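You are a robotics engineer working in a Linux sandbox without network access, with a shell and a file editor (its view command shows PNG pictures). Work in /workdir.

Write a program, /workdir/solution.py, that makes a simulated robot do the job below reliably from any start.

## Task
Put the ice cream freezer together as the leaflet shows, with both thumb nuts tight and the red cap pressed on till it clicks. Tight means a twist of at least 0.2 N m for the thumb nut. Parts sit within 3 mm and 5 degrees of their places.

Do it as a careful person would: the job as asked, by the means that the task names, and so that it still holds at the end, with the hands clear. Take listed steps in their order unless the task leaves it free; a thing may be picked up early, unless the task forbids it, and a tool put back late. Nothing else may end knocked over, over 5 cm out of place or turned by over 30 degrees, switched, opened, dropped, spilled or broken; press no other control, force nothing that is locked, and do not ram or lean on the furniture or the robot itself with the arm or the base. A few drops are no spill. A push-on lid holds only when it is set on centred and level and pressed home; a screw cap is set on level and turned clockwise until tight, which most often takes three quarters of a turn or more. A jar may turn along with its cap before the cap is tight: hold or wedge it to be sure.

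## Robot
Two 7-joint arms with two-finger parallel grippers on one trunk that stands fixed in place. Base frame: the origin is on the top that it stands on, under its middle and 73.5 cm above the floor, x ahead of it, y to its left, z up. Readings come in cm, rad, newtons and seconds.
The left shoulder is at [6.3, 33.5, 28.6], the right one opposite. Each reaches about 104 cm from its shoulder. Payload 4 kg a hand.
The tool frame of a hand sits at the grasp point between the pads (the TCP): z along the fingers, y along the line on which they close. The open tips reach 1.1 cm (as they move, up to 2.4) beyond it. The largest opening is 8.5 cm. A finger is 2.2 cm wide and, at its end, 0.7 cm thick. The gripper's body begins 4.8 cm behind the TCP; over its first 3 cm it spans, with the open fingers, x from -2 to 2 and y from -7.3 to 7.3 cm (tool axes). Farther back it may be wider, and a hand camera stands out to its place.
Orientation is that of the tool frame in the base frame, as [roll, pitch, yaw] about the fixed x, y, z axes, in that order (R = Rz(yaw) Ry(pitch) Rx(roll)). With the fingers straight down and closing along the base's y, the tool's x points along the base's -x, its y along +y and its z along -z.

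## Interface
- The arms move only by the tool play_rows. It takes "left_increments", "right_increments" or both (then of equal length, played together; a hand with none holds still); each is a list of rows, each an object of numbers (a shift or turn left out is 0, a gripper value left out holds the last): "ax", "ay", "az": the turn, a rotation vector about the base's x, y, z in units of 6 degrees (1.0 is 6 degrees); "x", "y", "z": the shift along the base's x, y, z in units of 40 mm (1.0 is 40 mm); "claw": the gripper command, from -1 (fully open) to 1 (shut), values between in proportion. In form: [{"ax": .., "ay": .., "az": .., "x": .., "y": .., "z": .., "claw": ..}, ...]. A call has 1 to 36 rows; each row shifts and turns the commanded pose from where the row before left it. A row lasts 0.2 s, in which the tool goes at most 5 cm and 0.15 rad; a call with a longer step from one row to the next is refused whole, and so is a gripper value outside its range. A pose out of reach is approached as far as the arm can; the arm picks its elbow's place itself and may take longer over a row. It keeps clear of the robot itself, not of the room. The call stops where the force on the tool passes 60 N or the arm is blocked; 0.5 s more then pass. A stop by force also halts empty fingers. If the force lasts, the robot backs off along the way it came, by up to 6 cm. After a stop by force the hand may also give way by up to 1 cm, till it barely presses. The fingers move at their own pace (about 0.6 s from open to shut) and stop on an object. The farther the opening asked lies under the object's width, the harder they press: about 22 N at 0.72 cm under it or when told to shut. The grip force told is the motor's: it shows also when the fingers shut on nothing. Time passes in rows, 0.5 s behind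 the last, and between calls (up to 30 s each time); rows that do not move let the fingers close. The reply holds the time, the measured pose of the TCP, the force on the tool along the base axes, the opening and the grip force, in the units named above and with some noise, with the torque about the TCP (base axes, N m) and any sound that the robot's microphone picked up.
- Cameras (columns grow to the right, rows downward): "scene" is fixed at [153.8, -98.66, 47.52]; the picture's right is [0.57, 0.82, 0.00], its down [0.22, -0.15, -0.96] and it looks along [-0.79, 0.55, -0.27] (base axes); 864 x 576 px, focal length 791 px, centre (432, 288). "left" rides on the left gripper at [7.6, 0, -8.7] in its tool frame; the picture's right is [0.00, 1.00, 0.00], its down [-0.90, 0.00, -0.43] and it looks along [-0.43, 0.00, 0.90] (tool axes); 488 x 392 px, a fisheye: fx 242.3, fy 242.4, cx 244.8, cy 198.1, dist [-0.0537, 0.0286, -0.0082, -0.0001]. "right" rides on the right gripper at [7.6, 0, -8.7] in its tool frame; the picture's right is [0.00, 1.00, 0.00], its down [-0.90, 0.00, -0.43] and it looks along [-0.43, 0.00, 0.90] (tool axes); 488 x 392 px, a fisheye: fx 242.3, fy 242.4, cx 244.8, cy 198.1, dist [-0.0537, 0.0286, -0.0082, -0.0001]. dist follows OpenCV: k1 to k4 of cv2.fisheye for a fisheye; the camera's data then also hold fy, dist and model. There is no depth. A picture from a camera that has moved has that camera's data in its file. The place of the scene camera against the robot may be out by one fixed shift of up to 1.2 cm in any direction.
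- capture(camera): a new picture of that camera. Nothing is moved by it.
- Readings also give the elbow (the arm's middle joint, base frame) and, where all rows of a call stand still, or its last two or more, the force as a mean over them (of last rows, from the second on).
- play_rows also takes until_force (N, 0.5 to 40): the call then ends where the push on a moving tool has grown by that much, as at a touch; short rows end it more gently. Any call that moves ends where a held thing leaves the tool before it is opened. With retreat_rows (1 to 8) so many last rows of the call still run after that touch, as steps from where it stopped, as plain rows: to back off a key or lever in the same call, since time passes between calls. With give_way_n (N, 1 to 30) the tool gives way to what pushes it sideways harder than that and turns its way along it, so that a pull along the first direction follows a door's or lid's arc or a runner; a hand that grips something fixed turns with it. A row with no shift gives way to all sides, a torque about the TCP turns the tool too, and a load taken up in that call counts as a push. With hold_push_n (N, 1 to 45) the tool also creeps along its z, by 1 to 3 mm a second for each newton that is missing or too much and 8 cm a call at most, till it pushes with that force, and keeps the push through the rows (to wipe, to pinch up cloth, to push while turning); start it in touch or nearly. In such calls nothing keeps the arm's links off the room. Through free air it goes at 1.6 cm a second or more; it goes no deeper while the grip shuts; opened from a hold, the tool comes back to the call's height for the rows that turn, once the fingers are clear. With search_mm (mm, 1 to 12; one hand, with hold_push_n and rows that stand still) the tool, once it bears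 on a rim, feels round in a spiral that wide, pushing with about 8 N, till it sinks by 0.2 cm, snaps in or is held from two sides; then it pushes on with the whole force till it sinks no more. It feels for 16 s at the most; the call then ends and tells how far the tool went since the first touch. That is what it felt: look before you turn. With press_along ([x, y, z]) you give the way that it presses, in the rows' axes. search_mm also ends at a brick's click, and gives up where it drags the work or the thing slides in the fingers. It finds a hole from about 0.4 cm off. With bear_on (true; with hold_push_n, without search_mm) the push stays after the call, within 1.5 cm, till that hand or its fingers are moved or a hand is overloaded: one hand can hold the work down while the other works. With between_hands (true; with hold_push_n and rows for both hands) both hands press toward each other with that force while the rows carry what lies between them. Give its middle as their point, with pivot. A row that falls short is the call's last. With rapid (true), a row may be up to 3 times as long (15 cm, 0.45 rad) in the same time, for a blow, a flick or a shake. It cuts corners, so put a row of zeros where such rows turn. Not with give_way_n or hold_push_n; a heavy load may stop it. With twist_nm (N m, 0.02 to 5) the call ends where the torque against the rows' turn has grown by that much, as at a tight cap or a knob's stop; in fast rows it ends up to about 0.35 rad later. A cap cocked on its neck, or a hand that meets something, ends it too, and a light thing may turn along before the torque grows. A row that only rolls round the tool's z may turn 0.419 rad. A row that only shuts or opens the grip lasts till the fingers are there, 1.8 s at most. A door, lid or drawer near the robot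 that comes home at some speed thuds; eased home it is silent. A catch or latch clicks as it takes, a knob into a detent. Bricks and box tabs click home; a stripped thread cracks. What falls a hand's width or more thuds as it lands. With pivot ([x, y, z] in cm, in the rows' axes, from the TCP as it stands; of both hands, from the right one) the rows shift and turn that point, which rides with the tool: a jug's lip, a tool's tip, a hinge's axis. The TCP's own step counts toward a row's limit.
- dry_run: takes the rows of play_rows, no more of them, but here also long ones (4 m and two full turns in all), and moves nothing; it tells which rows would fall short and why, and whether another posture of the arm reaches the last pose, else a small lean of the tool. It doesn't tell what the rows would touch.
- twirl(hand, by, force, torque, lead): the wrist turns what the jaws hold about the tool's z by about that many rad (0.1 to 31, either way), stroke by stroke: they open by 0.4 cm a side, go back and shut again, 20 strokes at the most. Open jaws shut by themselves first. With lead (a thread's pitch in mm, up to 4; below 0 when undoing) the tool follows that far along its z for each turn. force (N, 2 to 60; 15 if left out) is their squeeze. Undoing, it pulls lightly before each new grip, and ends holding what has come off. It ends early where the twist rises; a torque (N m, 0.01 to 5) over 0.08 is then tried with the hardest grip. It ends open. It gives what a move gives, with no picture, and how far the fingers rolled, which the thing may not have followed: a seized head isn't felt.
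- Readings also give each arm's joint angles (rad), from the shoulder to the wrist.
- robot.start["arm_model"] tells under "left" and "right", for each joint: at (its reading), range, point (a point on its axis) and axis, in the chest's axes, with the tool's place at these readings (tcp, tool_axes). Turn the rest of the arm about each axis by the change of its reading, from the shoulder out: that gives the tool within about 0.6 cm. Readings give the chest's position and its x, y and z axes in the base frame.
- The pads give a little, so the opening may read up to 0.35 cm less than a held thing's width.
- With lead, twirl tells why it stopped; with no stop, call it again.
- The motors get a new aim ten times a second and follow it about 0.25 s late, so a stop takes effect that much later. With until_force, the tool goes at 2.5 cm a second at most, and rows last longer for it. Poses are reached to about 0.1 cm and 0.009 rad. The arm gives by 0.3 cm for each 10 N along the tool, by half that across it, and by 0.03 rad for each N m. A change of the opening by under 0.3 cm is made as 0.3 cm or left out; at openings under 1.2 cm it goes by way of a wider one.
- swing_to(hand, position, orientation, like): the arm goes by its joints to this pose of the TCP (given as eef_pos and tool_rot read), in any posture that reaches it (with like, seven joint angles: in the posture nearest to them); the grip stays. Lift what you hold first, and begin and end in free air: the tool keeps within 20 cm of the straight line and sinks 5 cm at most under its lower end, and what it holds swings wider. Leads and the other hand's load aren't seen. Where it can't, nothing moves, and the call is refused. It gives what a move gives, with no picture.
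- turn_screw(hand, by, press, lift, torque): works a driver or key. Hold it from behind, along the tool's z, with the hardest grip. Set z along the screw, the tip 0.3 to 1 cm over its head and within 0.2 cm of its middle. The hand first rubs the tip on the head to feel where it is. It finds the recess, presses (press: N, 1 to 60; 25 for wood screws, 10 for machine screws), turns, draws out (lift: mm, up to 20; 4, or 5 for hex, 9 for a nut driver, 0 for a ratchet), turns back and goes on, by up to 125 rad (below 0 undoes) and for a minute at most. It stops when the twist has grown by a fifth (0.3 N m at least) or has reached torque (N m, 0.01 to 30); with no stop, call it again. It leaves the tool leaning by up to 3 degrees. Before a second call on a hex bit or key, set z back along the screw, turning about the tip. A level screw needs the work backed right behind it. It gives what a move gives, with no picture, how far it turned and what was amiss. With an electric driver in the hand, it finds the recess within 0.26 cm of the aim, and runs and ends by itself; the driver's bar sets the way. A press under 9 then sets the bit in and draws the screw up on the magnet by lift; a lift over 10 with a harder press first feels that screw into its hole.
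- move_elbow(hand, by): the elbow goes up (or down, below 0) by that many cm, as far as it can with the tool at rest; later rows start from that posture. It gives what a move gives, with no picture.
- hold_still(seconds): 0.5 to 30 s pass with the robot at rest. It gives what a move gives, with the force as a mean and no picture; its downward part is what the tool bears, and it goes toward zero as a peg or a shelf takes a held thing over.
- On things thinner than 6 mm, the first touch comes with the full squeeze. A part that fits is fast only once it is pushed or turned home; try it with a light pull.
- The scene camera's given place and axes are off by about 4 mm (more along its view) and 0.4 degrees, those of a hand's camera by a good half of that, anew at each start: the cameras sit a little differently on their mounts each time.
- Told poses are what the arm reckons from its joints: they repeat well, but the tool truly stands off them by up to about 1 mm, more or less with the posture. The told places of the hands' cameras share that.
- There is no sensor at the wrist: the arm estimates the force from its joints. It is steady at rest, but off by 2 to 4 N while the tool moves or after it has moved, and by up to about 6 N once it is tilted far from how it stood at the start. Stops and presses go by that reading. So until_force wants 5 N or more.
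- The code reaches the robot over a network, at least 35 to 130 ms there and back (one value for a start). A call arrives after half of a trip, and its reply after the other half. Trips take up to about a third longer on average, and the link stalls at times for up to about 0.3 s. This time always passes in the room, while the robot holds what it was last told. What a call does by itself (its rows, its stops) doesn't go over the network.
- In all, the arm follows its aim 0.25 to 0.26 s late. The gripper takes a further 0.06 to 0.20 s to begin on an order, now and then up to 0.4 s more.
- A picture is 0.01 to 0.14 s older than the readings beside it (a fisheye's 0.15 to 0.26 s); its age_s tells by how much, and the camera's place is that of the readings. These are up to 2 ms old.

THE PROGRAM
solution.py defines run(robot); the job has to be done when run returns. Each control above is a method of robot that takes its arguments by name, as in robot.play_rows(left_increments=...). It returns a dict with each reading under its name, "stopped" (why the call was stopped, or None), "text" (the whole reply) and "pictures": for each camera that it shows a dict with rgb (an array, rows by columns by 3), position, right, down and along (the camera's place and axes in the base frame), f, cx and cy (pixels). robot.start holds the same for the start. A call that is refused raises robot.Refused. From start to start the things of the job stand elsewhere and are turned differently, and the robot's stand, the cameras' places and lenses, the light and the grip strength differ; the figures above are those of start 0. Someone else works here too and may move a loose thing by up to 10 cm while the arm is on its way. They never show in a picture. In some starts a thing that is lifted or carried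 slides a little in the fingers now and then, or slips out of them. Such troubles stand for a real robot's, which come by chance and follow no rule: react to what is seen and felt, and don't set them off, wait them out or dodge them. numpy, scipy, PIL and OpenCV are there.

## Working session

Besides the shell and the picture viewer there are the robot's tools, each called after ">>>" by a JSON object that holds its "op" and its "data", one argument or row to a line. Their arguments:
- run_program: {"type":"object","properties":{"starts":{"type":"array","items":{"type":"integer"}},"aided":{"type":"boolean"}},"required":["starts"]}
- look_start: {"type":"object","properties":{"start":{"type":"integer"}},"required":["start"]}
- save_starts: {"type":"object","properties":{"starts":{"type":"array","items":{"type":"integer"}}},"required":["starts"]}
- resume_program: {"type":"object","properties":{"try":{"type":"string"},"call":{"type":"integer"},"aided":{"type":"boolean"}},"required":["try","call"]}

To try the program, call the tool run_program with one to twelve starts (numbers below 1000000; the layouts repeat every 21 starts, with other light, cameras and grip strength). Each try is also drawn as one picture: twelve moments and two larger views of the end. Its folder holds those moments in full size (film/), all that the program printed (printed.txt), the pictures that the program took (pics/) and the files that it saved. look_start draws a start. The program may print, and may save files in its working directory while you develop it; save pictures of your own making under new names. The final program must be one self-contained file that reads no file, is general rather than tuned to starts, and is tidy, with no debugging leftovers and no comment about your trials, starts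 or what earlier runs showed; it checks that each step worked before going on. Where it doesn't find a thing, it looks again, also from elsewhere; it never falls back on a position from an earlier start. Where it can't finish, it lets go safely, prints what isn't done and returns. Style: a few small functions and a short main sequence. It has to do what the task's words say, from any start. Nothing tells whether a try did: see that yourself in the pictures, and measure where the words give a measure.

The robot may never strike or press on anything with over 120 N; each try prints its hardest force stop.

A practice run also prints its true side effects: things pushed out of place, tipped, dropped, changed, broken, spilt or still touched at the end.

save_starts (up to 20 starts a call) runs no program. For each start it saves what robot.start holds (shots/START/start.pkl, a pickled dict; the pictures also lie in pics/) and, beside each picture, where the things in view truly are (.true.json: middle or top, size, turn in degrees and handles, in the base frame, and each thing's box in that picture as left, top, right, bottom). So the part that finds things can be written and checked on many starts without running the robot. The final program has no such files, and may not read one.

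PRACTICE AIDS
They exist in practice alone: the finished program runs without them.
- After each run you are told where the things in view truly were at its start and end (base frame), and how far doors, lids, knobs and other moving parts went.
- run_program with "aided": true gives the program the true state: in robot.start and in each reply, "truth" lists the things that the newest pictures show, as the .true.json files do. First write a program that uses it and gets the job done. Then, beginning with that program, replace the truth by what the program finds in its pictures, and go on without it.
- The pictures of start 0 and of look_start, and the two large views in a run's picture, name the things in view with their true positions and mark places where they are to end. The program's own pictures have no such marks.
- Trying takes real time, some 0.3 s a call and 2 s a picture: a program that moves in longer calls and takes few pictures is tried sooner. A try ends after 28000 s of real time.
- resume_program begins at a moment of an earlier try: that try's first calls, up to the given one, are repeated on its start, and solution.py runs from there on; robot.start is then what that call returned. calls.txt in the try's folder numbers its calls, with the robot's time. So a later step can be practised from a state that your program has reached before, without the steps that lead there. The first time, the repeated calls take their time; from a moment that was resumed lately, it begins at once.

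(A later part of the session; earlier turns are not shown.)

View /workdir/tmp/a.png

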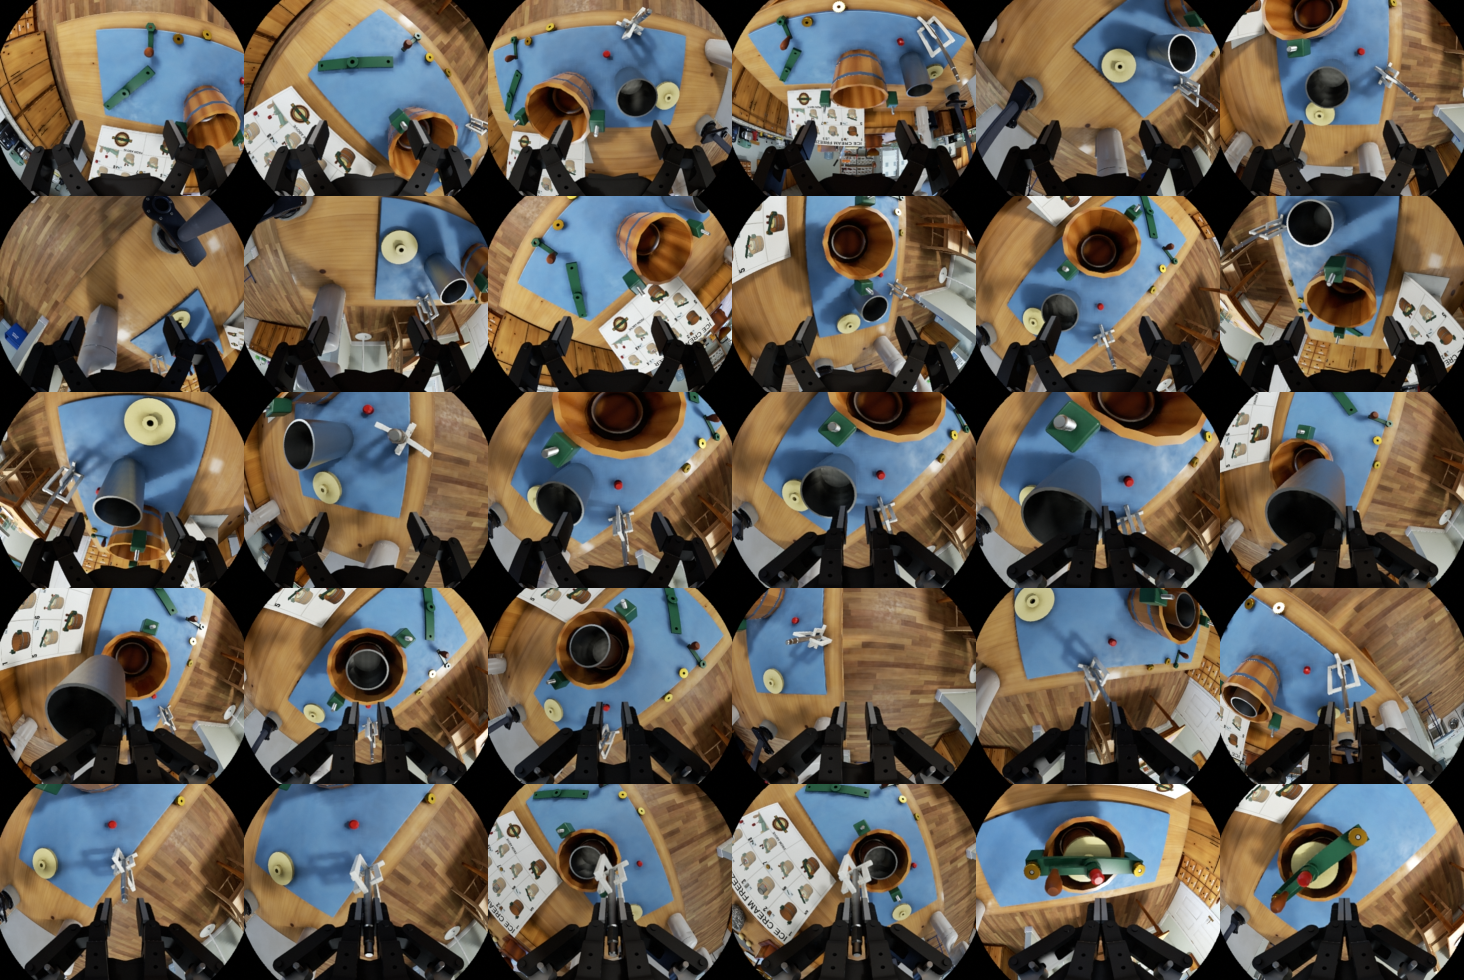

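```bash
cd /workdir && python - <<'EOF'
import cv2,glob,os,numpy as np
fs=sorted(glob.glob('/workdir/runs/062_start98/pics/*_right.png'),key=lambda f:int(os.path.basename(f).split('_')[0]))
print(len(fs),fs[-6:])
ims=[cv2.resize(cv2.imread(f),(732,588),interpolation=cv2.INTER_CUBIC) for f in fs[-4:]]
cv2.imwrite('/workdir/tmp/a.png',np.vstack([np.hstack(ims[i:i+2]) for i in range(0,4,2)]))
EOF
wc -l runs/062_start*/calls.txt
```

```text
195 ['/workdir/runs/062_start98/pics/1132_right.png', '/workdir/runs/062_start98/pics/1140_right.png', '/workdir/runs/062_start98/pics/1146_right.png', '/workdir/runs/062_start98/pics/1150_right.png', '/workdir/runs/062_start98/pics/1166_right.png', '/workdir/runs/062_start98/pics/1169_right.png']
  1065 runs/062_start100/calls.txt
  1193 runs/062_start101/calls.txt
   750 runs/062_start102/calls.txt
   803 runs/062_start103/calls.txt
   826 runs/062_start104/calls.txt
   822 runs/062_start105/calls.txt
   825 runs/062_start106/calls.txt
   902 runs/062_start107/calls.txt
   806 runs/062_start108/calls.txt
  1117 runs/062_start97/calls.txt
  1111 runs/062_start98/calls.txt
   732 runs/062_start99/calls.txt
 10952 total
```

View /workdir/tmp/a.png

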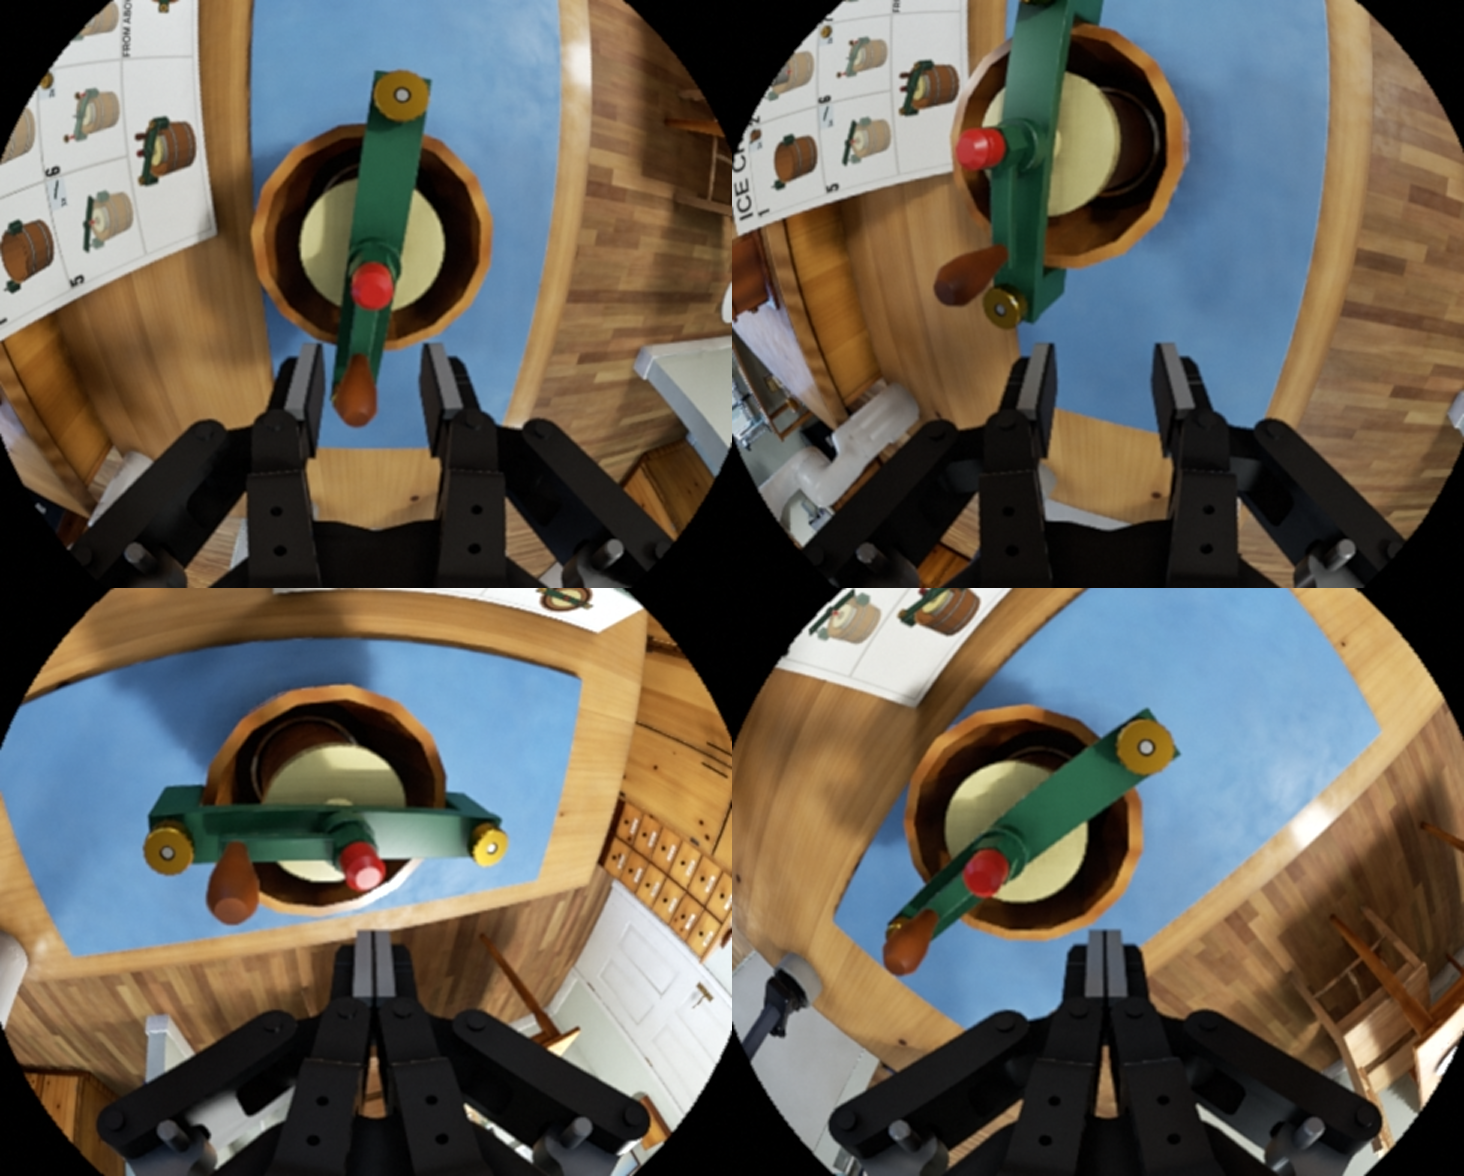

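View /workdir/runs/062_start98/film.png

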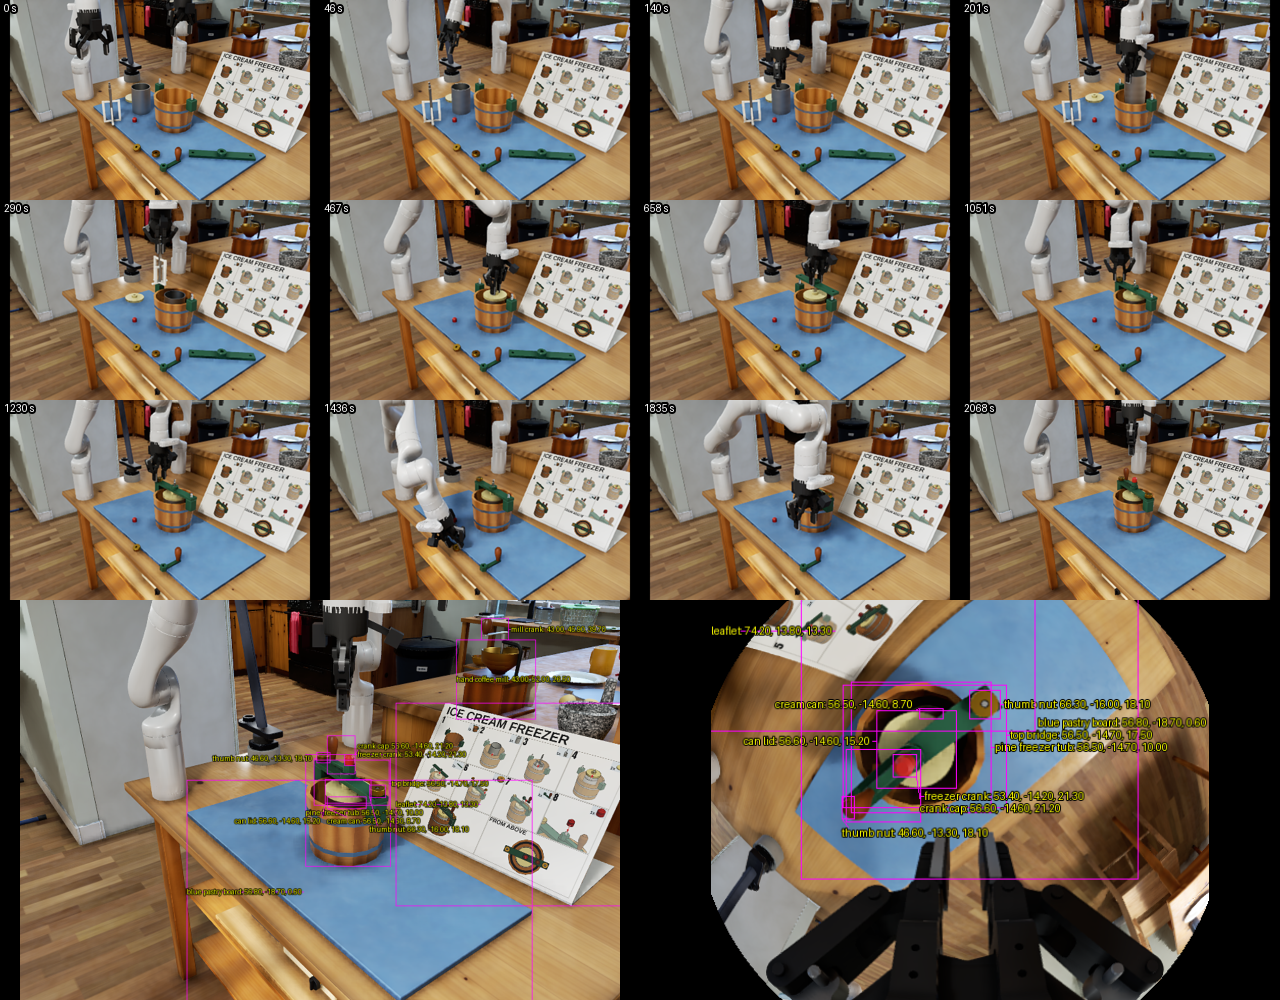

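>>> {"op": "run_program", "data": {
  "starts": [109,110,111,112,113,114,115,116,117,118,119,120]
}}

```text
start 109: the program ran to its end; ended at 2054 s after 962 calls; force stops 0; side effects: none; picture: runs/063_start109/film.png
truly, at the start (base frame, cm): pine freezer tub middle [52.9, -14.7, 10.0], turned 1.0 degrees; cream can middle [49.5, -29.1, 7.3], turned -88.0 degrees; dasher middle [27.7, -17.3, 10.3], turned -52.0 degrees; can lid middle [20.2, -33.3, 2.2], turned -142.0 degrees; top bridge middle [76.8, -21.9, 2.3], turned 1.0 degrees; freezer crank middle [91.6, -31.2, 1.8], turned 54.0 degrees; thumb nut middle [74.0, -36.4, 1.3], turned 87.0 degrees; thumb nut middle [57.9, -34.1, 2.0], turned -108.0 degrees; crank cap middle [37.8, -25.5, 2.1], turned -174.0 degrees; leaflet middle [74.3, 16.3, 13.3], turned 7.0 degrees; blue pastry board middle [52.9, -18.7, 0.6], turned 1.0 degrees
truly, at the end (base frame, cm): pine freezer tub middle [52.4, -15.0, 10.0], turned -9.0 degrees; cream can middle [52.3, -15.0, 8.7], turned -100.0 degrees; dasher middle [52.4, -15.0, 12.1], turned -8.0 degrees; can lid middle [52.3, -15.0, 15.2], turned 98.0 degrees; top bridge middle [52.4, -15.0, 17.5], turned -9.0 degrees; freezer crank middle [55.6, -15.5, 21.3], turned -8.0 degrees; thumb nut middle [42.6, -13.4, 18.1], turned 76.0 degrees; thumb nut middle [62.2, -16.6, 18.1], turned -121.0 degrees; crank cap middle [52.4, -15.0, 21.2], turned -147.0 degrees; blue pastry board middle [52.9, -18.7, 0.6], turned 1.0 degrees; hand coffee mill middle [43.0, 52.0, 26.5], turned -90.0 degrees; grounds drawer middle [40.8, 52.0, 19.8], slid to -0.0 (shut 0.0, open 8.0); leaflet middle [74.3, 16.3, 13.3], turned 7.0 degrees; green cutting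 board middle [51.0, -11.5, -14.5], turned 0.0 degrees
truly, parts that move: grounds drawer slides from 0 (shut) to 80 (open) mm: -0 at the start, -0 to -0 on the way, -0 at the end; mill crank turns from 0 (shut) to 360 (open) degrees: 0 at the start, 0 to 0 on the way, 0 at the end
The freezer is put together.

start 110: the program ran to its end; ended at 2593 s after 1262 calls; force stops 0; side effects: none; picture: runs/063_start110/film.png
truly, at the start (base frame, cm): pine freezer tub middle [64.0, -11.6, 10.0], turned 5.0 degrees; cream can middle [38.9, -20.6, 7.3], turned 154.0 degrees; dasher middle [26.8, -8.1, 10.3], turned 150.0 degrees; can lid middle [16.4, -23.5, 2.4], turned 180.0 degrees; top bridge middle [73.3, -25.3, 2.3], turned -2.0 degrees; freezer crank middle [81.7, -36.3, 4.1], turned -91.0 degrees; thumb nut middle [62.5, -39.5, 1.3], turned -111.0 degrees; thumb nut middle [56.9, -33.5, 2.0], turned 165.0 degrees; crank cap middle [41.9, -29.1, 2.1], turned -20.0 degrees; leaflet middle [66.5, 15.5, 13.3], turned -16.0 degrees; blue pastry board middle [49.6, -21.0, 0.6], turned -2.0 degrees
truly, at the end (base frame, cm): pine freezer tub middle [63.9, -11.5, 10.0], turned -2.0 degrees; cream can middle [63.8, -11.4, 8.7], turned -137.0 degrees; dasher middle [63.9, -11.4, 12.1], turned 178.0 degrees; can lid middle [63.9, -11.4, 15.2], turned 116.0 degrees; top bridge middle [63.9, -11.4, 17.5], turned -2.0 degrees; freezer crank middle [60.7, -11.2, 21.3], turned 177.0 degrees; thumb nut middle [73.8, -11.9, 18.1], turned 6.0 degrees; thumb nut middle [54.0, -11.1, 18.1], turned 163.0 degrees; crank cap middle [63.9, -11.4, 21.2], turned -110.0 degrees; mill crank middle [43.0, 45.9, 39.7], turned to 0.0 degrees (shut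 0.0, open 360.0); blue pastry board middle [49.6, -21.0, 0.6], turned -2.0 degrees; leaflet middle [66.5, 15.5, 13.3], turned -16.0 degrees; hand coffee mill middle [43.0, 52.0, 26.5], turned -90.0 degrees; grounds drawer middle [40.7, 52.0, 19.8], slid to -0.0 (shut 0.0, open 8.0)
truly, parts that move: mill crank turns from 0 (shut) to 360 (open) degrees: 0 at the start, 0 to 0 on the way, 0 at the end; grounds drawer slides from 0 (shut) to 80 (open) mm: -0 at the start, -0 to -0 on the way, -0 at the end
can: it slipped out of the fingers; trying again
can: it slipped out of the fingers; trying again
dasher: it slipped out of the fingers; trying again
crank: it would not go into its place; trying again
The freezer is put together.

start 111: the program ran to its end; ended at 2023 s after 849 calls; force stops 0; side effects: none; picture: runs/063_start111/film.png
truly, at the start (base frame, cm): pine freezer tub middle [50.4, -16.6, 10.0], turned -2.0 degrees; cream can middle [31.3, -19.3, 7.3], turned -2.0 degrees; dasher middle [29.7, -6.3, 10.3], turned 171.0 degrees; can lid middle [10.7, -16.0, 1.8], turned -120.0 degrees; top bridge middle [75.5, -24.9, 2.3], turned 161.0 degrees; freezer crank middle [90.5, -35.4, 1.3], turned -79.0 degrees; thumb nut middle [65.8, -36.8, 2.0], turned 51.0 degrees; thumb nut middle [51.2, -38.2, 1.2], turned 130.0 degrees; crank cap middle [45.5, -31.0, 2.1], turned 74.0 degrees; leaflet middle [75.0, 12.9, 13.3], turned 1.0 degrees; blue pastry board middle [50.3, -20.5, 0.6], turned -2.0 degrees
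truly, at the end (base frame, cm): pine freezer tub middle [50.0, -16.4, 10.0], turned -12.0 degrees; cream can middle [50.1, -16.3, 8.7], turned -51.0 degrees; dasher middle [50.0, -16.2, 12.1], turned 169.0 degrees; can lid middle [50.1, -16.2, 15.2], turned -162.0 degrees; top bridge middle [50.0, -16.3, 17.5], turned 168.0 degrees; freezer crank middle [53.2, -16.8, 21.3], turned -10.0 degrees; thumb nut middle [59.6, -18.4, 18.1], turned 29.0 degrees; thumb nut middle [40.3, -14.3, 18.1], turned -159.0 degrees; crank cap middle [50.1, -16.2, 21.2], turned 68.0 degrees; mill crank middle [43.0, 45.9, 39.7], turned to 0.0 degrees (shut 0.0, open 360.0); blue pastry board middle [50.3, -20.5, 0.6], turned -2.0 degrees; hand coffee mill middle [43.0, 52.0, 26.5], turned -90.0 degrees; leaflet middle [75.0, 12.9, 13.3], turned 1.0 degrees
truly, parts that move: mill crank turns from 0 (shut) to 360 (open) degrees: 0 at the start, 0 to 0 on the way, 0 at the end; grounds drawer slides from 0 (shut) to 80 (open) mm: -0 at the start, -0 to -0 on the way, -0 at the end
lid: it slipped out of the fingers; trying again
first thumb nut: it slipped out of the fingers; trying again
red cap: it slipped out of the fingers; trying again
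The freezer is put together.

start 112: the program ran to its end; ended at 2025 s after 955 calls; force stops 0; side effects: none; picture: runs/063_start112/film.png
truly, at the start (base frame, cm): pine freezer tub middle [49.9, -19.5, 10.0], turned -88.0 degrees; cream can middle [32.5, -20.7, 7.3], turned -3.0 degrees; dasher middle [18.3, -14.9, 10.3], turned -79.0 degrees; can lid middle [24.3, -34.5, 2.4], turned -22.0 degrees; top bridge middle [83.6, -24.2, 2.3], turned -27.0 degrees; freezer crank middle [81.2, -36.1, 4.1], turned 65.0 degrees; thumb nut middle [72.1, -14.5, 2.0], turned 10.0 degrees; thumb nut middle [45.8, -36.0, 2.0], turned 50.0 degrees; crank cap middle [32.9, -29.3, 2.1], turned -7.0 degrees; blue pastry board middle [49.1, -21.0, 0.6], turned -2.0 degrees; leaflet middle [73.6, 14.3, 13.3], turned 10.0 degrees; mill crank middle [43.0, 45.9, 39.7], turned to 0.0 degrees (shut 0.0, open 360.0)
truly, at the end (base frame, cm): pine freezer tub middle [50.0, -19.4, 10.0], turned -95.0 degrees; cream can middle [50.0, -19.3, 8.7], turned -39.0 degrees; dasher middle [50.0, -19.5, 12.1], turned -95.0 degrees; can lid middle [50.0, -19.4, 15.2], turned -62.0 degrees; top bridge middle [50.0, -19.4, 17.5], turned -95.0 degrees; freezer crank middle [50.3, -16.3, 21.3], turned 85.0 degrees; thumb nut middle [49.0, -29.3, 18.1], turned -23.0 degrees; thumb nut middle [50.9, -9.6, 18.1], turned 48.0 degrees; crank cap middle [50.0, -19.5, 21.2], turned 17.0 degrees; mill crank middle [43.0, 45.9, 39.7], turned to 0.0 degrees (shut 0.0, open 360.0); blue pastry board middle [49.1, -21.0, 0.6], turned -2.0 degrees; hand coffee mill middle [43.0, 52.0, 26.5], turned -90.0 degrees; grounds drawer middle [40.7, 52.0, 19.8], slid to -0.0 (shut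 0.0, open 8.0)
truly, parts that move: mill crank turns from 0 (shut) to 360 (open) degrees: 0 at the start, 0 to 0 on the way, 0 at the end; grounds drawer slides from 0 (shut) to 80 (open) mm: -0 at the start, -0 to -0 on the way, -0 at the end
The freezer is put together.

start 113: the program ran to its end; ended at 2169 s after 1059 calls; force stops 0; side effects: none; picture: runs/063_start113/film.png
truly, at the start (base frame, cm): pine freezer tub middle [52.3, -17.4, 10.0], turned 0.0 degrees; cream can middle [33.4, -18.0, 7.3], turned 90.0 degrees; dasher middle [19.5, -17.3, 10.3], turned 154.0 degrees; can lid middle [17.6, -34.5, 2.2], turned -102.0 degrees; top bridge middle [87.9, -26.3, 2.3], turned 88.0 degrees; freezer crank middle [71.6, -37.4, 4.1], turned 6.0 degrees; thumb nut middle [76.2, -31.5, 2.0], turned -169.0 degrees; thumb nut middle [73.7, -19.6, 2.0], turned 37.0 degrees; crank cap middle [42.7, -28.3, 2.1], turned 170.0 degrees; blue pastry board middle [52.3, -21.4, 0.6], turned 0.0 degrees
truly, at the end (base frame, cm): pine freezer tub middle [51.7, -17.4, 10.0], turned -12.0 degrees; cream can middle [51.7, -17.4, 8.7], turned 41.0 degrees; dasher middle [51.6, -17.3, 12.1], turned 169.0 degrees; can lid middle [51.6, -17.3, 15.2], turned -30.0 degrees; top bridge middle [51.6, -17.3, 17.5], turned 168.0 degrees; freezer crank middle [54.8, -17.9, 21.3], turned -11.0 degrees; thumb nut middle [42.0, -15.4, 18.1], turned 176.0 degrees; thumb nut middle [61.4, -19.4, 18.1], turned 16.0 degrees; crank cap middle [51.6, -17.3, 21.2], turned 20.0 degrees; mill crank middle [43.0, 45.9, 39.7], turned to 0.0 degrees (shut 0.0, open 360.0); blue pastry board middle [52.3, -21.3, 0.6], turned 0.0 degrees; hand coffee mill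 middle [43.0, 52.0, 26.5], turned -90.0 degrees; grounds drawer middle [40.7, 52.0, 19.8], slid to -0.0 (shut 0.0, open 8.0); leaflet middle [75.8, 12.8, 13.3], turned -1.0 degrees
truly, parts that move: mill crank turns from 0 (shut) to 360 (open) degrees: 0 at the start, 0 to 0 on the way, 0 at the end; grounds drawer slides from 0 (shut) to 80 (open) mm: -0 at the start, -0 to -0 on the way, -0 at the end
lid: it slipped out of the fingers; trying again
second thumb nut: it slipped out of the fingers; trying again
The freezer is put together.

start 114: the program ran to its end; ended at 2297 s after 994 calls; force stops 0; side effects: none; picture: runs/063_start114/film.png
truly, at the start (base frame, cm): pine freezer tub middle [51.2, -17.1, 10.0], turned 0.0 degrees; cream can middle [32.2, -20.7, 7.3], turned 0.0 degrees; dasher middle [29.6, -9.6, 10.3], turned -29.0 degrees; can lid middle [30.9, -32.6, 2.4], turned 75.0 degrees; top bridge middle [76.8, -19.6, 2.3], turned 170.0 degrees; freezer crank middle [77.9, -31.7, 4.1], turned -134.0 degrees; thumb nut middle [48.4, -36.9, 2.0], turned 162.0 degrees; thumb nut middle [63.3, -34.7, 2.0], turned 159.0 degrees; crank cap middle [40.1, -28.6, 2.1], turned -119.0 degrees; blue pastry board middle [51.2, -21.1, 0.6], turned 0.0 degrees; leaflet middle [75.1, 11.9, 13.3], turned 1.0 degrees
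truly, at the end (base frame, cm): pine freezer tub middle [51.4, -16.8, 10.0], turned -9.0 degrees; cream can middle [51.5, -16.9, 8.7], turned 131.0 degrees; dasher middle [51.5, -16.8, 12.1], turned -10.0 degrees; can lid middle [51.5, -16.8, 15.2], turned 78.0 degrees; top bridge middle [51.5, -16.9, 17.5], turned 171.0 degrees; freezer crank middle [48.2, -16.2, 21.3], turned 170.0 degrees; thumb nut middle [41.6, -15.2, 18.1], turned 113.0 degrees; thumb nut middle [61.2, -18.4, 18.1], turned 163.0 degrees; crank cap middle [38.8, -34.5, 2.1], turned -141.0 degrees; blue pastry board middle [51.2, -21.1, 0.6], turned 0.0 degrees; leaflet middle [75.1, 11.9, 13.3], turned 1.0 degrees
can: it slipped out of the fingers; trying again
can: the fingers did not close on it as they should; trying again
can: the fingers did not close on it as they should; trying again
can: it slipped out of the fingers; trying again
lid: it slipped out of the fingers; trying again
first thumb nut: it slipped out of the fingers; trying again
crank: there is no free way for the arm; trying again
crank: there is no free way for the arm; trying again
crank: there is no free way for the arm; trying again
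crank: there is no free way for the arm; trying again
crank: there is no free way for the arm; trying again
crank: there is no free way for the arm; trying again
crank: there is no free way for the arm; trying again
crank: there is no free way for the arm; trying again
crank: there is no free way for the arm; trying again
crank: there is no free way for the arm; trying again
crank: there is no free way for the arm; trying again
crank: there is no free way for the arm; trying again
crank: there is no free way for the arm; trying again
crank: there is no free way for the arm; trying again
crank: there is no free way for the arm; trying again
crank: there is no free way for the arm; trying again
crank: there is no free way for the arm; trying again
crank: there is no free way for the arm; trying again
crank: there is no free way for the arm; trying again
crank: there is no free way for the arm; trying again
Stopped, as all tries with the crank went wrong. Not fitted: crank, red cap.

start 115: the program ran to its end; ended at 2187 s after 991 calls; force stops 0; side effects: none; picture: runs/063_start115/film.png
truly, at the start (base frame, cm): pine freezer tub middle [55.2, -17.3, 10.0], turned 2.0 degrees; cream can middle [36.6, -30.1, 7.3], turned -28.0 degrees; dasher middle [24.2, -14.9, 10.3], turned 163.0 degrees; can lid middle [18.1, -32.5, 2.1], turned 99.0 degrees; top bridge middle [84.6, -16.1, 2.3], turned 23.0 degrees; freezer crank middle [87.7, -31.3, 4.1], turned -91.0 degrees; thumb nut middle [64.4, -34.8, 2.0], turned 60.0 degrees; thumb nut middle [75.9, -36.4, 2.0], turned -13.0 degrees; crank cap middle [52.6, -28.9, 2.1], turned 38.0 degrees; leaflet middle [70.2, 14.5, 13.3], turned -12.0 degrees; blue pastry board middle [55.3, -21.3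, 0.6], turned 2.0 degrees; mill crank middle [43.0, 45.9, 39.7], turned to 0.0 degrees (shut 0.0, open 360.0)
truly, at the end (base frame, cm): pine freezer tub middle [54.6, -17.1, 10.0], turned -7.0 degrees; cream can middle [54.7, -17.0, 8.7], turned -71.0 degrees; dasher middle [54.7, -16.9, 12.1], turned 174.0 degrees; can lid middle [54.8, -16.9, 15.2], turned 126.0 degrees; top bridge middle [54.7, -17.0, 17.5], turned -7.0 degrees; freezer crank middle [57.9, -17.2, 21.3], turned -6.0 degrees; thumb nut middle [64.5, -18.2, 18.1], turned 55.0 degrees; thumb nut middle [44.8, -15.9, 18.1], turned -14.0 degrees; crank cap middle [54.7, -16.9, 21.2], turned 13.0 degrees; mill crank middle [43.0, 45.9, 39.7], turned to 0.0 degrees (shut 0.0, open 360.0); blue pastry board middle [55.3, -21.3, 0.6], turned 2.0 degrees; hand coffee mill middle [43.0, 52.0, 26.5], turned -90.0 degrees; grounds drawer middle [40.7, 52.0, 19.8], slid to -0.0 (shut 0.0, open 8.0); leaflet middle [70.2, 14.5, 13.3], turned -12.0 degrees
truly, parts that move: mill crank turns from 0 (shut) to 360 (open) degrees: 0 at the start, 0 to 0 on the way, 0 at the end; grounds drawer slides from 0 (shut) to 80 (open) mm: -0 at the start, -0 to -0 on the way, -0 at the end
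lid: the fingers did not close on it as they should; trying again
crank: it slipped out of the fingers; trying again
crank: it slipped out of the fingers; trying again
The freezer is put together.

start 116: the program ran to its end; ended at 1803 s after 749 calls; force stops 0; side effects: none; picture: runs/063_start116/film.png
truly, at the start (base frame, cm): pine freezer tub middle [50.6, -16.6, 10.0], turned -1.0 degrees; cream can middle [31.5, -19.7, 7.3], turned -1.0 degrees; dasher middle [15.4, -9.8, 10.3], turned -52.0 degrees; can lid middle [23.2, -33.4, 2.4], turned 46.0 degrees; top bridge middle [87.6, -30.6, 2.2], turned -7.0 degrees; freezer crank middle [48.6, -35.5, 4.1], turned 99.0 degrees; thumb nut middle [74.5, -18.4, 2.0], turned -58.0 degrees; thumb nut middle [80.4, -17.3, 2.0], turned 70.0 degrees; crank cap middle [34.6, -10.4, 2.1], turned 3.0 degrees; leaflet middle [73.0, 15.3, 13.3], turned -4.0 degrees; mill crank middle [43.0, 45.9, 39.7], turned to 0.0 degrees (shut 0.0, open 360.0); blue pastry board middle [50.5, -20.6, 0.6], turned -1.0 degrees
truly, at the end (base frame, cm): pine freezer tub middle [49.9, -16.4, 10.0], turned -11.0 degrees; cream can middle [49.8, -16.4, 8.7], turned -33.0 degrees; dasher middle [49.9, -16.3, 12.1], turned 169.0 degrees; can lid middle [49.9, -16.3, 15.2], turned -12.0 degrees; top bridge middle [49.8, -16.4, 17.5], turned 168.0 degrees; freezer crank middle [46.6, -15.7, 21.3], turned 169.0 degrees; thumb nut middle [59.6, -18.3, 18.1], turned -84.0 degrees; thumb nut middle [40.2, -14.5, 18.1], turned 72.0 degrees; crank cap middle [49.8, -16.3, 21.3], turned -43.0 degrees; mill crank middle [43.0, 45.9, 39.7], turned to 0.0 degrees (shut 0.0, open 360.0); blue pastry board middle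 [50.5, -20.6, 0.6], turned -1.0 degrees; hand coffee mill middle [43.0, 52.0, 26.5], turned -90.0 degrees; grounds drawer middle [40.8, 52.0, 19.8], slid to -0.0 (shut 0.0, open 8.0)
truly, parts that move: mill crank turns from 0 (shut) to 360 (open) degrees: 0 at the start, 0 to 0 on the way, 0 at the end; grounds drawer slides from 0 (shut) to 80 (open) mm: -0 at the start, -0 to -0 on the way, -0 at the end
second thumb nut: it slipped out of the fingers; trying again
second thumb nut: it slipped out of the fingers; trying again
The freezer is put together.

start 117: the program ran to its end; ended at 1485 s after 598 calls; force stops 0; side effects: none; picture: runs/063_start117/film.png
truly, at the start (base frame, cm): pine freezer tub middle [47.6, -14.4, 10.0], turned 92.0 degrees; cream can middle [29.7, -20.4, 7.3], turned 1.0 degrees; dasher middle [24.2, -9.6, 10.3], turned 73.0 degrees; can lid middle [11.2, -20.2, 2.1], turned 91.0 degrees; top bridge middle [69.7, -19.4, 2.3], turned -156.0 degrees; freezer crank middle [74.6, -31.5, 4.1], turned 89.0 degrees; thumb nut middle [51.4, -35.8, 2.0], turned 148.0 degrees; thumb nut middle [42.8, -34.5, 2.0], turned -114.0 degrees; crank cap middle [36.1, -31.3, 2.1], turned -93.0 degrees; leaflet middle [68.8, 13.7, 13.3], turned -13.0 degrees; blue pastry board middle [48.7, -20.5, 0.6], turned 1.0 degrees
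truly, at the end (base frame, cm): pine freezer tub middle [47.6, -14.3, 10.0], turned 92.0 degrees; cream can middle [47.6, -14.3, 8.7], turned -41.0 degrees; dasher middle [47.3, -14.4, 12.1], turned 92.0 degrees; can lid middle [11.1, -20.2, 2.1], turned 91.0 degrees; top bridge middle [69.7, -19.4, 2.3], turned -156.0 degrees; freezer crank middle [74.6, -31.5, 4.1], turned 89.0 degrees; thumb nut middle [51.4, -35.8, 2.0], turned 148.0 degrees; thumb nut middle [42.8, -34.5, 2.0], turned -114.0 degrees; crank cap middle [36.1, -31.3, 2.1], turned -93.0 degrees; mill crank middle [38.0, 45.9, 39.7], turned to 0.0 degrees (shut 0.0, open 360.0); hand coffee mill middle [38.0, 52.0, 26.5], turned -90.0 degrees; mortar middle [66.0, 49.0, 20.3], turned 90.0 degrees
truly, parts that move: mill crank turns from 0 (shut) to 360 (open) degrees: 0 at the start, 0 to 0 on the way, 0 at the end; grounds drawer slides from 0 (shut) to 80 (open) mm: -0 at the start, -0 to -0 on the way, -0 at the end
dasher: it would not go into its place; trying again
Stopped, as the dasher was not found. Not fitted: dasher, lid, bridge, first thumb nut, second thumb nut, crank, red cap.

start 118: the program ran to its end; ended at 1827 s after 852 calls; force stops 0; side effects: none; picture: runs/063_start118/film.png
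truly, at the start (base frame, cm): pine freezer tub middle [54.5, -23.7, 10.0], turned 177.0 degrees; cream can middle [36.1, -24.7, 7.3], turned -93.0 degrees; dasher middle [29.9, -7.7, 10.3], turned -63.0 degrees; can lid middle [22.9, -34.1, 2.4], turned -83.0 degrees; top bridge middle [75.5, -15.6, 2.3], turned -66.0 degrees; freezer crank middle [85.7, -32.8, 4.1], turned 88.0 degrees; thumb nut middle [71.9, -36.9, 2.0], turned 178.0 degrees; thumb nut middle [49.6, -36.9, 2.0], turned -160.0 degrees; crank cap middle [38.5, -10.1, 2.1], turned 153.0 degrees; blue pastry board middle [52.6, -20.6, 0.6], turned 0.0 degrees; leaflet middle [70.7, 14.1, 13.3], turned 20.0 degrees
truly, at the end (base frame, cm): pine freezer tub middle [54.2, -23.4, 10.0], turned 168.0 degrees; cream can middle [54.2, -23.3, 8.7], turned -76.0 degrees; dasher middle [54.2, -23.3, 12.1], turned 170.0 degrees; can lid middle [54.2, -23.3, 15.2], turned -131.0 degrees; top bridge middle [54.2, -23.3, 17.5], turned -12.0 degrees; freezer crank middle [57.4, -23.8, 21.3], turned -10.0 degrees; thumb nut middle [44.5, -21.4, 18.1], turned 162.0 degrees; thumb nut middle [63.9, -25.4, 18.1], turned 139.0 degrees; crank cap middle [54.2, -23.3, 21.2], turned 127.0 degrees; mill crank middle [43.0, 45.9, 39.7], turned to 0.0 degrees (shut 0.0, open 360.0); blue pastry board middle [52.6, -20.6, 0.6], turned 0.0 degrees; hand coffee mill middle [43.0, 52.0, 26.5], turned -90.0 degrees; grounds drawer middle [40.7, 52.0, 19.8], slid to -0.0 (shut 0.0, open 8.0)
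truly, parts that move: mill crank turns from 0 (shut) to 360 (open) degrees: 0 at the start, 0 to 0 on the way, 0 at the end; grounds drawer slides from 0 (shut) to 80 (open) mm: -0 at the start, -0 to -0 on the way, -0 at the end
can: it slipped out of the fingers; trying again
crank: it slipped out of the fingers; trying again
The freezer is put together.

start 119: the program ran to its end; ended at 2278 s after 1116 calls; force stops 0; side effects: none; picture: runs/063_start119/film.png
truly, at the start (base frame, cm): pine freezer tub middle [56.8, -14.7, 10.0], turned 0.0 degrees; cream can middle [38.9, -19.1, 7.3], turned -94.0 degrees; dasher middle [39.4, -34.4, 10.3], turned -115.0 degrees; can lid middle [26.1, -14.8, 2.4], turned -4.0 degrees; top bridge middle [83.7, -15.7, 2.3], turned 48.0 degrees; freezer crank middle [76.8, -32.8, 4.1], turned 91.0 degrees; thumb nut middle [69.8, -33.7, 2.0], turned -117.0 degrees; thumb nut middle [61.8, -36.4, 1.1], turned 12.0 degrees; crank cap middle [45.3, -26.9, 2.1], turned -96.0 degrees; leaflet middle [74.2, 13.8, 13.3], turned 4.0 degrees; mill crank middle [43.0, 45.9, 39.7], turned to 0.0 degrees (shut 0.0, open 360.0); blue pastry board middle [56.8, -18.7, 0.6], turned 0.0 degrees
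truly, at the end (base frame, cm): pine freezer tub middle [56.6, -14.6, 10.0], turned -8.0 degrees; cream can middle [56.7, -14.5, 8.7], turned -135.0 degrees; dasher middle [56.8, -14.4, 12.1], turned 173.0 degrees; can lid middle [56.7, -14.4, 15.2], turned -22.0 degrees; top bridge middle [56.7, -14.5, 17.5], turned 172.0 degrees; freezer crank middle [53.6, -14.0, 21.3], turned 172.0 degrees; thumb nut middle [66.4, -15.9, 18.1], turned -129.0 degrees; thumb nut middle [46.8, -13.2, 18.1], turned 46.0 degrees; crank cap middle [56.8, -14.4, 21.2], turned -59.0 degrees; mill crank middle [43.0, 45.9, 39.7], turned to 0.0 degrees (shut 0.0, open 360.0); blue pastry board middle [56.8, -18.7, 0.6], turned 0.0 degrees; hand coffee mill middle [43.0, 52.0, 26.5], turned -90.0 degrees; grounds drawer middle [40.7, 52.0, 19.8], slid to -0.0 (shut 0.0, open 8.0); leaflet middle [74.2, 13.8, 13.3], turned 4.0 degrees
truly, parts that move: mill crank turns from 0 (shut) to 360 (open) degrees: 0 at the start, 0 to 0 on the way, 0 at the end; grounds drawer slides from 0 (shut) to 80 (open) mm: -0 at the start, -0 to -0 on the way, -0 at the end
The freezer is put together.

start 120: the program ran to its end; ended at 2303 s after 937 calls; force stops 0; side effects: none; picture: runs/063_start120/film.png
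truly, at the start (base frame, cm): pine freezer tub middle [54.7, -16.1, 10.0], turned 1.0 degrees; cream can middle [36.4, -16.9, 7.3], turned 73.0 degrees; dasher middle [19.2, -14.2, 10.3], turned 105.0 degrees; can lid middle [28.6, -32.6, 2.4], turned -164.0 degrees; top bridge middle [77.2, -16.3, 2.3], turned 67.0 degrees; freezer crank middle [94.9, -28.1, 2.9], turned 145.0 degrees; thumb nut middle [59.7, -34.5, 2.0], turned -24.0 degrees; thumb nut middle [72.2, -33.5, 2.0], turned -123.0 degrees; crank cap middle [52.5, -27.4, 2.1], turned -162.0 degrees; leaflet middle [70.6, 15.3, 13.3], turned -12.0 degrees; blue pastry board middle [54.8, -20.1, 0.6], turned 1.0 degrees; mill crank middle [43.0, 45.9, 39.7], turned to 0.0 degrees (shut 0.0, open 360.0)
truly, at the end (base frame, cm): pine freezer tub middle [54.5, -16.2, 10.0], turned -8.0 degrees; cream can middle [54.7, -16.1, 8.7], turned 39.0 degrees; dasher middle [54.7, -16.1, 12.1], turned -8.0 degrees; can lid middle [54.7, -16.0, 15.2], turned -141.0 degrees; top bridge middle [54.6, -16.1, 17.5], turned -8.0 degrees; freezer crank middle [51.5, -15.6, 21.3], turned 172.0 degrees; thumb nut middle [64.3, -17.6, 18.1], turned -49.0 degrees; thumb nut middle [44.7, -14.7, 18.1], turned -91.0 degrees; crank cap middle [54.7, -16.1, 21.2], turned -159.0 degrees; mill crank middle [43.0, 45.9, 39.7], turned to 0.0 degrees (shut 0.0, open 360.0); blue pastry board middle [54.8, -20.1, 0.6], turned 1.0 degrees; hand coffee mill middle [43.0, 52.0, 26.5], turned -90.0 degrees; grounds drawer middle [40.8, 52.0, 19.8], slid to -0.0 (shut 0.0, open 8.0); green cutting board middle [51.0, -11.5, -14.5], turned 0.0 degrees; leaflet middle [70.6, 15.3, 13.3], turned -12.0 degrees
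truly, parts that move: mill crank turns from 0 (shut) to 360 (open) degrees: 0 at the start, 0 to 0 on the way, 0 at the end; grounds drawer slides from 0 (shut) to 80 (open) mm: -0 at the start, -0 to -0 on the way, -0 at the end
lid: it slipped out of the fingers; trying again
second thumb nut: it slipped out of the fingers; trying again
second thumb nut: it slipped out of the fingers; trying again
second thumb nut: the fingers did not close on it as they should; trying again
second thumb nut: the fingers did not close on it as they should; trying again
The freezer is put together.
```

```bash
cd /workdir && cmp solution.py dev/core.py && cat dev/mock.py && cat dev/stuck.py | head -40 && tail -45 runs/063_start114/calls.txt | tr '\n' ';' | cut -c1-1500; echo; ls runs/063_start114/pics | grep png | sort -n | tail -12 | tr '\n' ' '; echo; ls runs/063_start117/pics | grep png | sort -n | tr '\n' ' '
```

```text
from dv import *
class Mock:
    class Refused(Exception): pass
    def __init__(s,start=0): s.start=pickle.load(open(f'/workdir/shots/{start%21}/start.pkl','rb'))
def set_tool(arm,T,opening=None,joints=None):
    arm.reply=dict(arm.reply); arm.reply['right_eef_pos']=T[:3,3].tolist(); arm.reply['right_tool_rot']=Rotation.from_matrix(T[:3,:3]).as_euler('xyz').tolist()
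    arm.reply['right_joint angles']=(arm.posture(T) if joints is None else joints).tolist()
    if opening is not None: arm.reply['right_grip_width']=opening
def fitter_at(run,i):
    """Fitter in the state of picture i (things as known at the NEXT picture if there is one)."""
    tr=trace(run); e=tr[i]; f=Fitter(Mock(int(run.split('start')[1])))
    for t in f.mover.things+[f.mover.board]: t.pose=e['things'][t.name]
    set_tool(f.arm,e['tool'],e['opening']); f.scout.mount[:]=e['mount']
    f.by={t.name:t for t in f.mover.things}
    if e['held']: f.mover.held=f.by[e['held']]; f.mover.in_hand=e['in_hand']
    return f
from sim import *
def case(q,v=False):
    rng=np.random.default_rng(0); W=layout(76%21,rng)
    W['tub']=pose((54,-22.9,1.2))@turn(np.radians(175)*Z); W['second thumb nut']=pose((69.4,-8.4,1.2))
    s=Sim(76%21,W,rng,v); s.mount([p.name for p in s.f.parts[:5]]); q=np.array(q); set_tool(s.f.arm,s.f.arm.tool_at(q),4.2,q)
    print(s.fit(s.f.parts[5]),s.notes)
case([1.297,1.052,0.925,1.869,0.408,-0.044,-1.536],'q' if len(sys.argv)>1 else False)
case([2.051,0.565,1.227,2.037,0.494,0.555,-1.569])
947 2257.8 s play_rows;948 2258.7 s move_elbow;949 2259.6 s play_rows;950 2260.4 s play_rows;951 2261.4 s move_elbow;952 2262.3 s play_rows;953 2263.2 s move_elbow;954 2264.1 s play_rows;955 2264.9 s play_rows;956 2265.8 s move_elbow;957 2266.7 s play_rows;958 2267.7 s move_elbow;959 2268.5 s play_rows;960 2269.4 s play_rows;961 2270.3 s move_elbow;962 2271.2 s play_rows;963 2272.1 s move_elbow;964 2272.9 s play_rows;965 2273.8 s play_rows;966 2274.8 s move_elbow;967 2275.6 s play_rows;968 2276.6 s move_elbow;969 2277.4 s play_rows;970 2278.3 s play_rows;971 2279.2 s move_elbow;972 2280.1 s play_rows;973 2281.2 s move_elbow;974 2282.1 s play_rows;975 2282.9 s play_rows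;976 2283.8 s move_elbow;977 2284.7 s play_rows;978 2285.7 s move_elbow;979 2286.5 s play_rows;980 2287.3 s play_rows;981 2288.3 s move_elbow;982 2289.1 s play_rows;983 2290.1 s move_elbow;984 2291.0 s play_rows;985 2291.8 s play_rows;986 2292.8 s move_elbow;987 2293.7 s play_rows;988 2294.6 s move_elbow;989 2295.4 s play_rows;990 2296.2 s play_rows;991 2297.2 s move_elbow;

902_right.png 908_right.png 917_right.png 920_right.png 929_right.png 933_right.png 936_right.png 939_right.png 942_right.png 945_right.png 948_right.png 951_right.png 
000_left.png 000_right.png 000_scene.png 006_right.png 010_right.png 014_right.png 018_right.png 023_right.png 028_right.png 032_right.png 037_right.png 044_right.png 048_right.png 052_right.png 057_right.png 062_right.png 069_right.png 073_right.png 080_right.png 087_right.png 095_right.png 098_right.png 115_right.png 118_right.png 122_right.png 125_right.png 129_right.png 134_right.png 139_right.png 146_right.png 153_right.png 161_right.png 164_right.png 174_right.png 178_right.png 181_right.png 184_right.png 188_right.png 191_right.png 194_right.png 198_right.png 201_right.png 204_right.png 208_right.png 211_right.png 214_right.png 218_right.png 221_right.png 224_right.png 228_right.png 231_right.png 234_right.png 237_right.png 241_right.png 244_right.png 247_right.png 250_right.png 254_right.png 257_right.png 260_right.png 263_right.png 267_right.png 270_right.png 273_right.png 276_right.png 280_right.png 283_right.png 286_right.png 289_right.png 293_right.png 296_right.png 299_right.png 302_right.png 306_right.png 309_right.png 312_right.png 315_right.png 319_right.png 322_right.png 333_right.png 337_right.png 342_right.png 347_right.png 354_right.png 361_right.png 364_right.png 374_right.png 377_right.png 380_right.png 383_right.png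 386_right.png 390_right.png 393_right.png 396_right.png 399_right.png 402_right.png 405_right.png 409_right.png 412_right.png 415_right.png 418_right.png 421_right.png 424_right.png 427_right.png 431_right.png 434_right.png 437_right.png 440_right.png 443_right.png 446_right.png 449_right.png 459_right.png 462_right.png 465_right.png 468_right.png 471_right.png 476_right.png 484_right.png 487_right.png 490_right.png 494_right.png 498_right.png 501_right.png 505_right.png 509_right.png 514_right.png 517_right.png 520_right.png 524_right.png 527_right.png 532_right.png 535_right.png 540_right.png 548_right.png 553_right.png 556_right.png 559_right.png 562_right.png 565_right.png 569_right.png 572_right.png 575_right.png 579_right.png 583_right.png 587_right.png 590_right.png 594_right.png 598_right.png 601_right.png 604_right.png 607_right.png 612_right.png 619_right.png 624_right.png 627_right.png 630_right.png 634_right.png 637_right.png 640_right.png 645_right.png 649_right.png 652_right.png 655_right.png 
```

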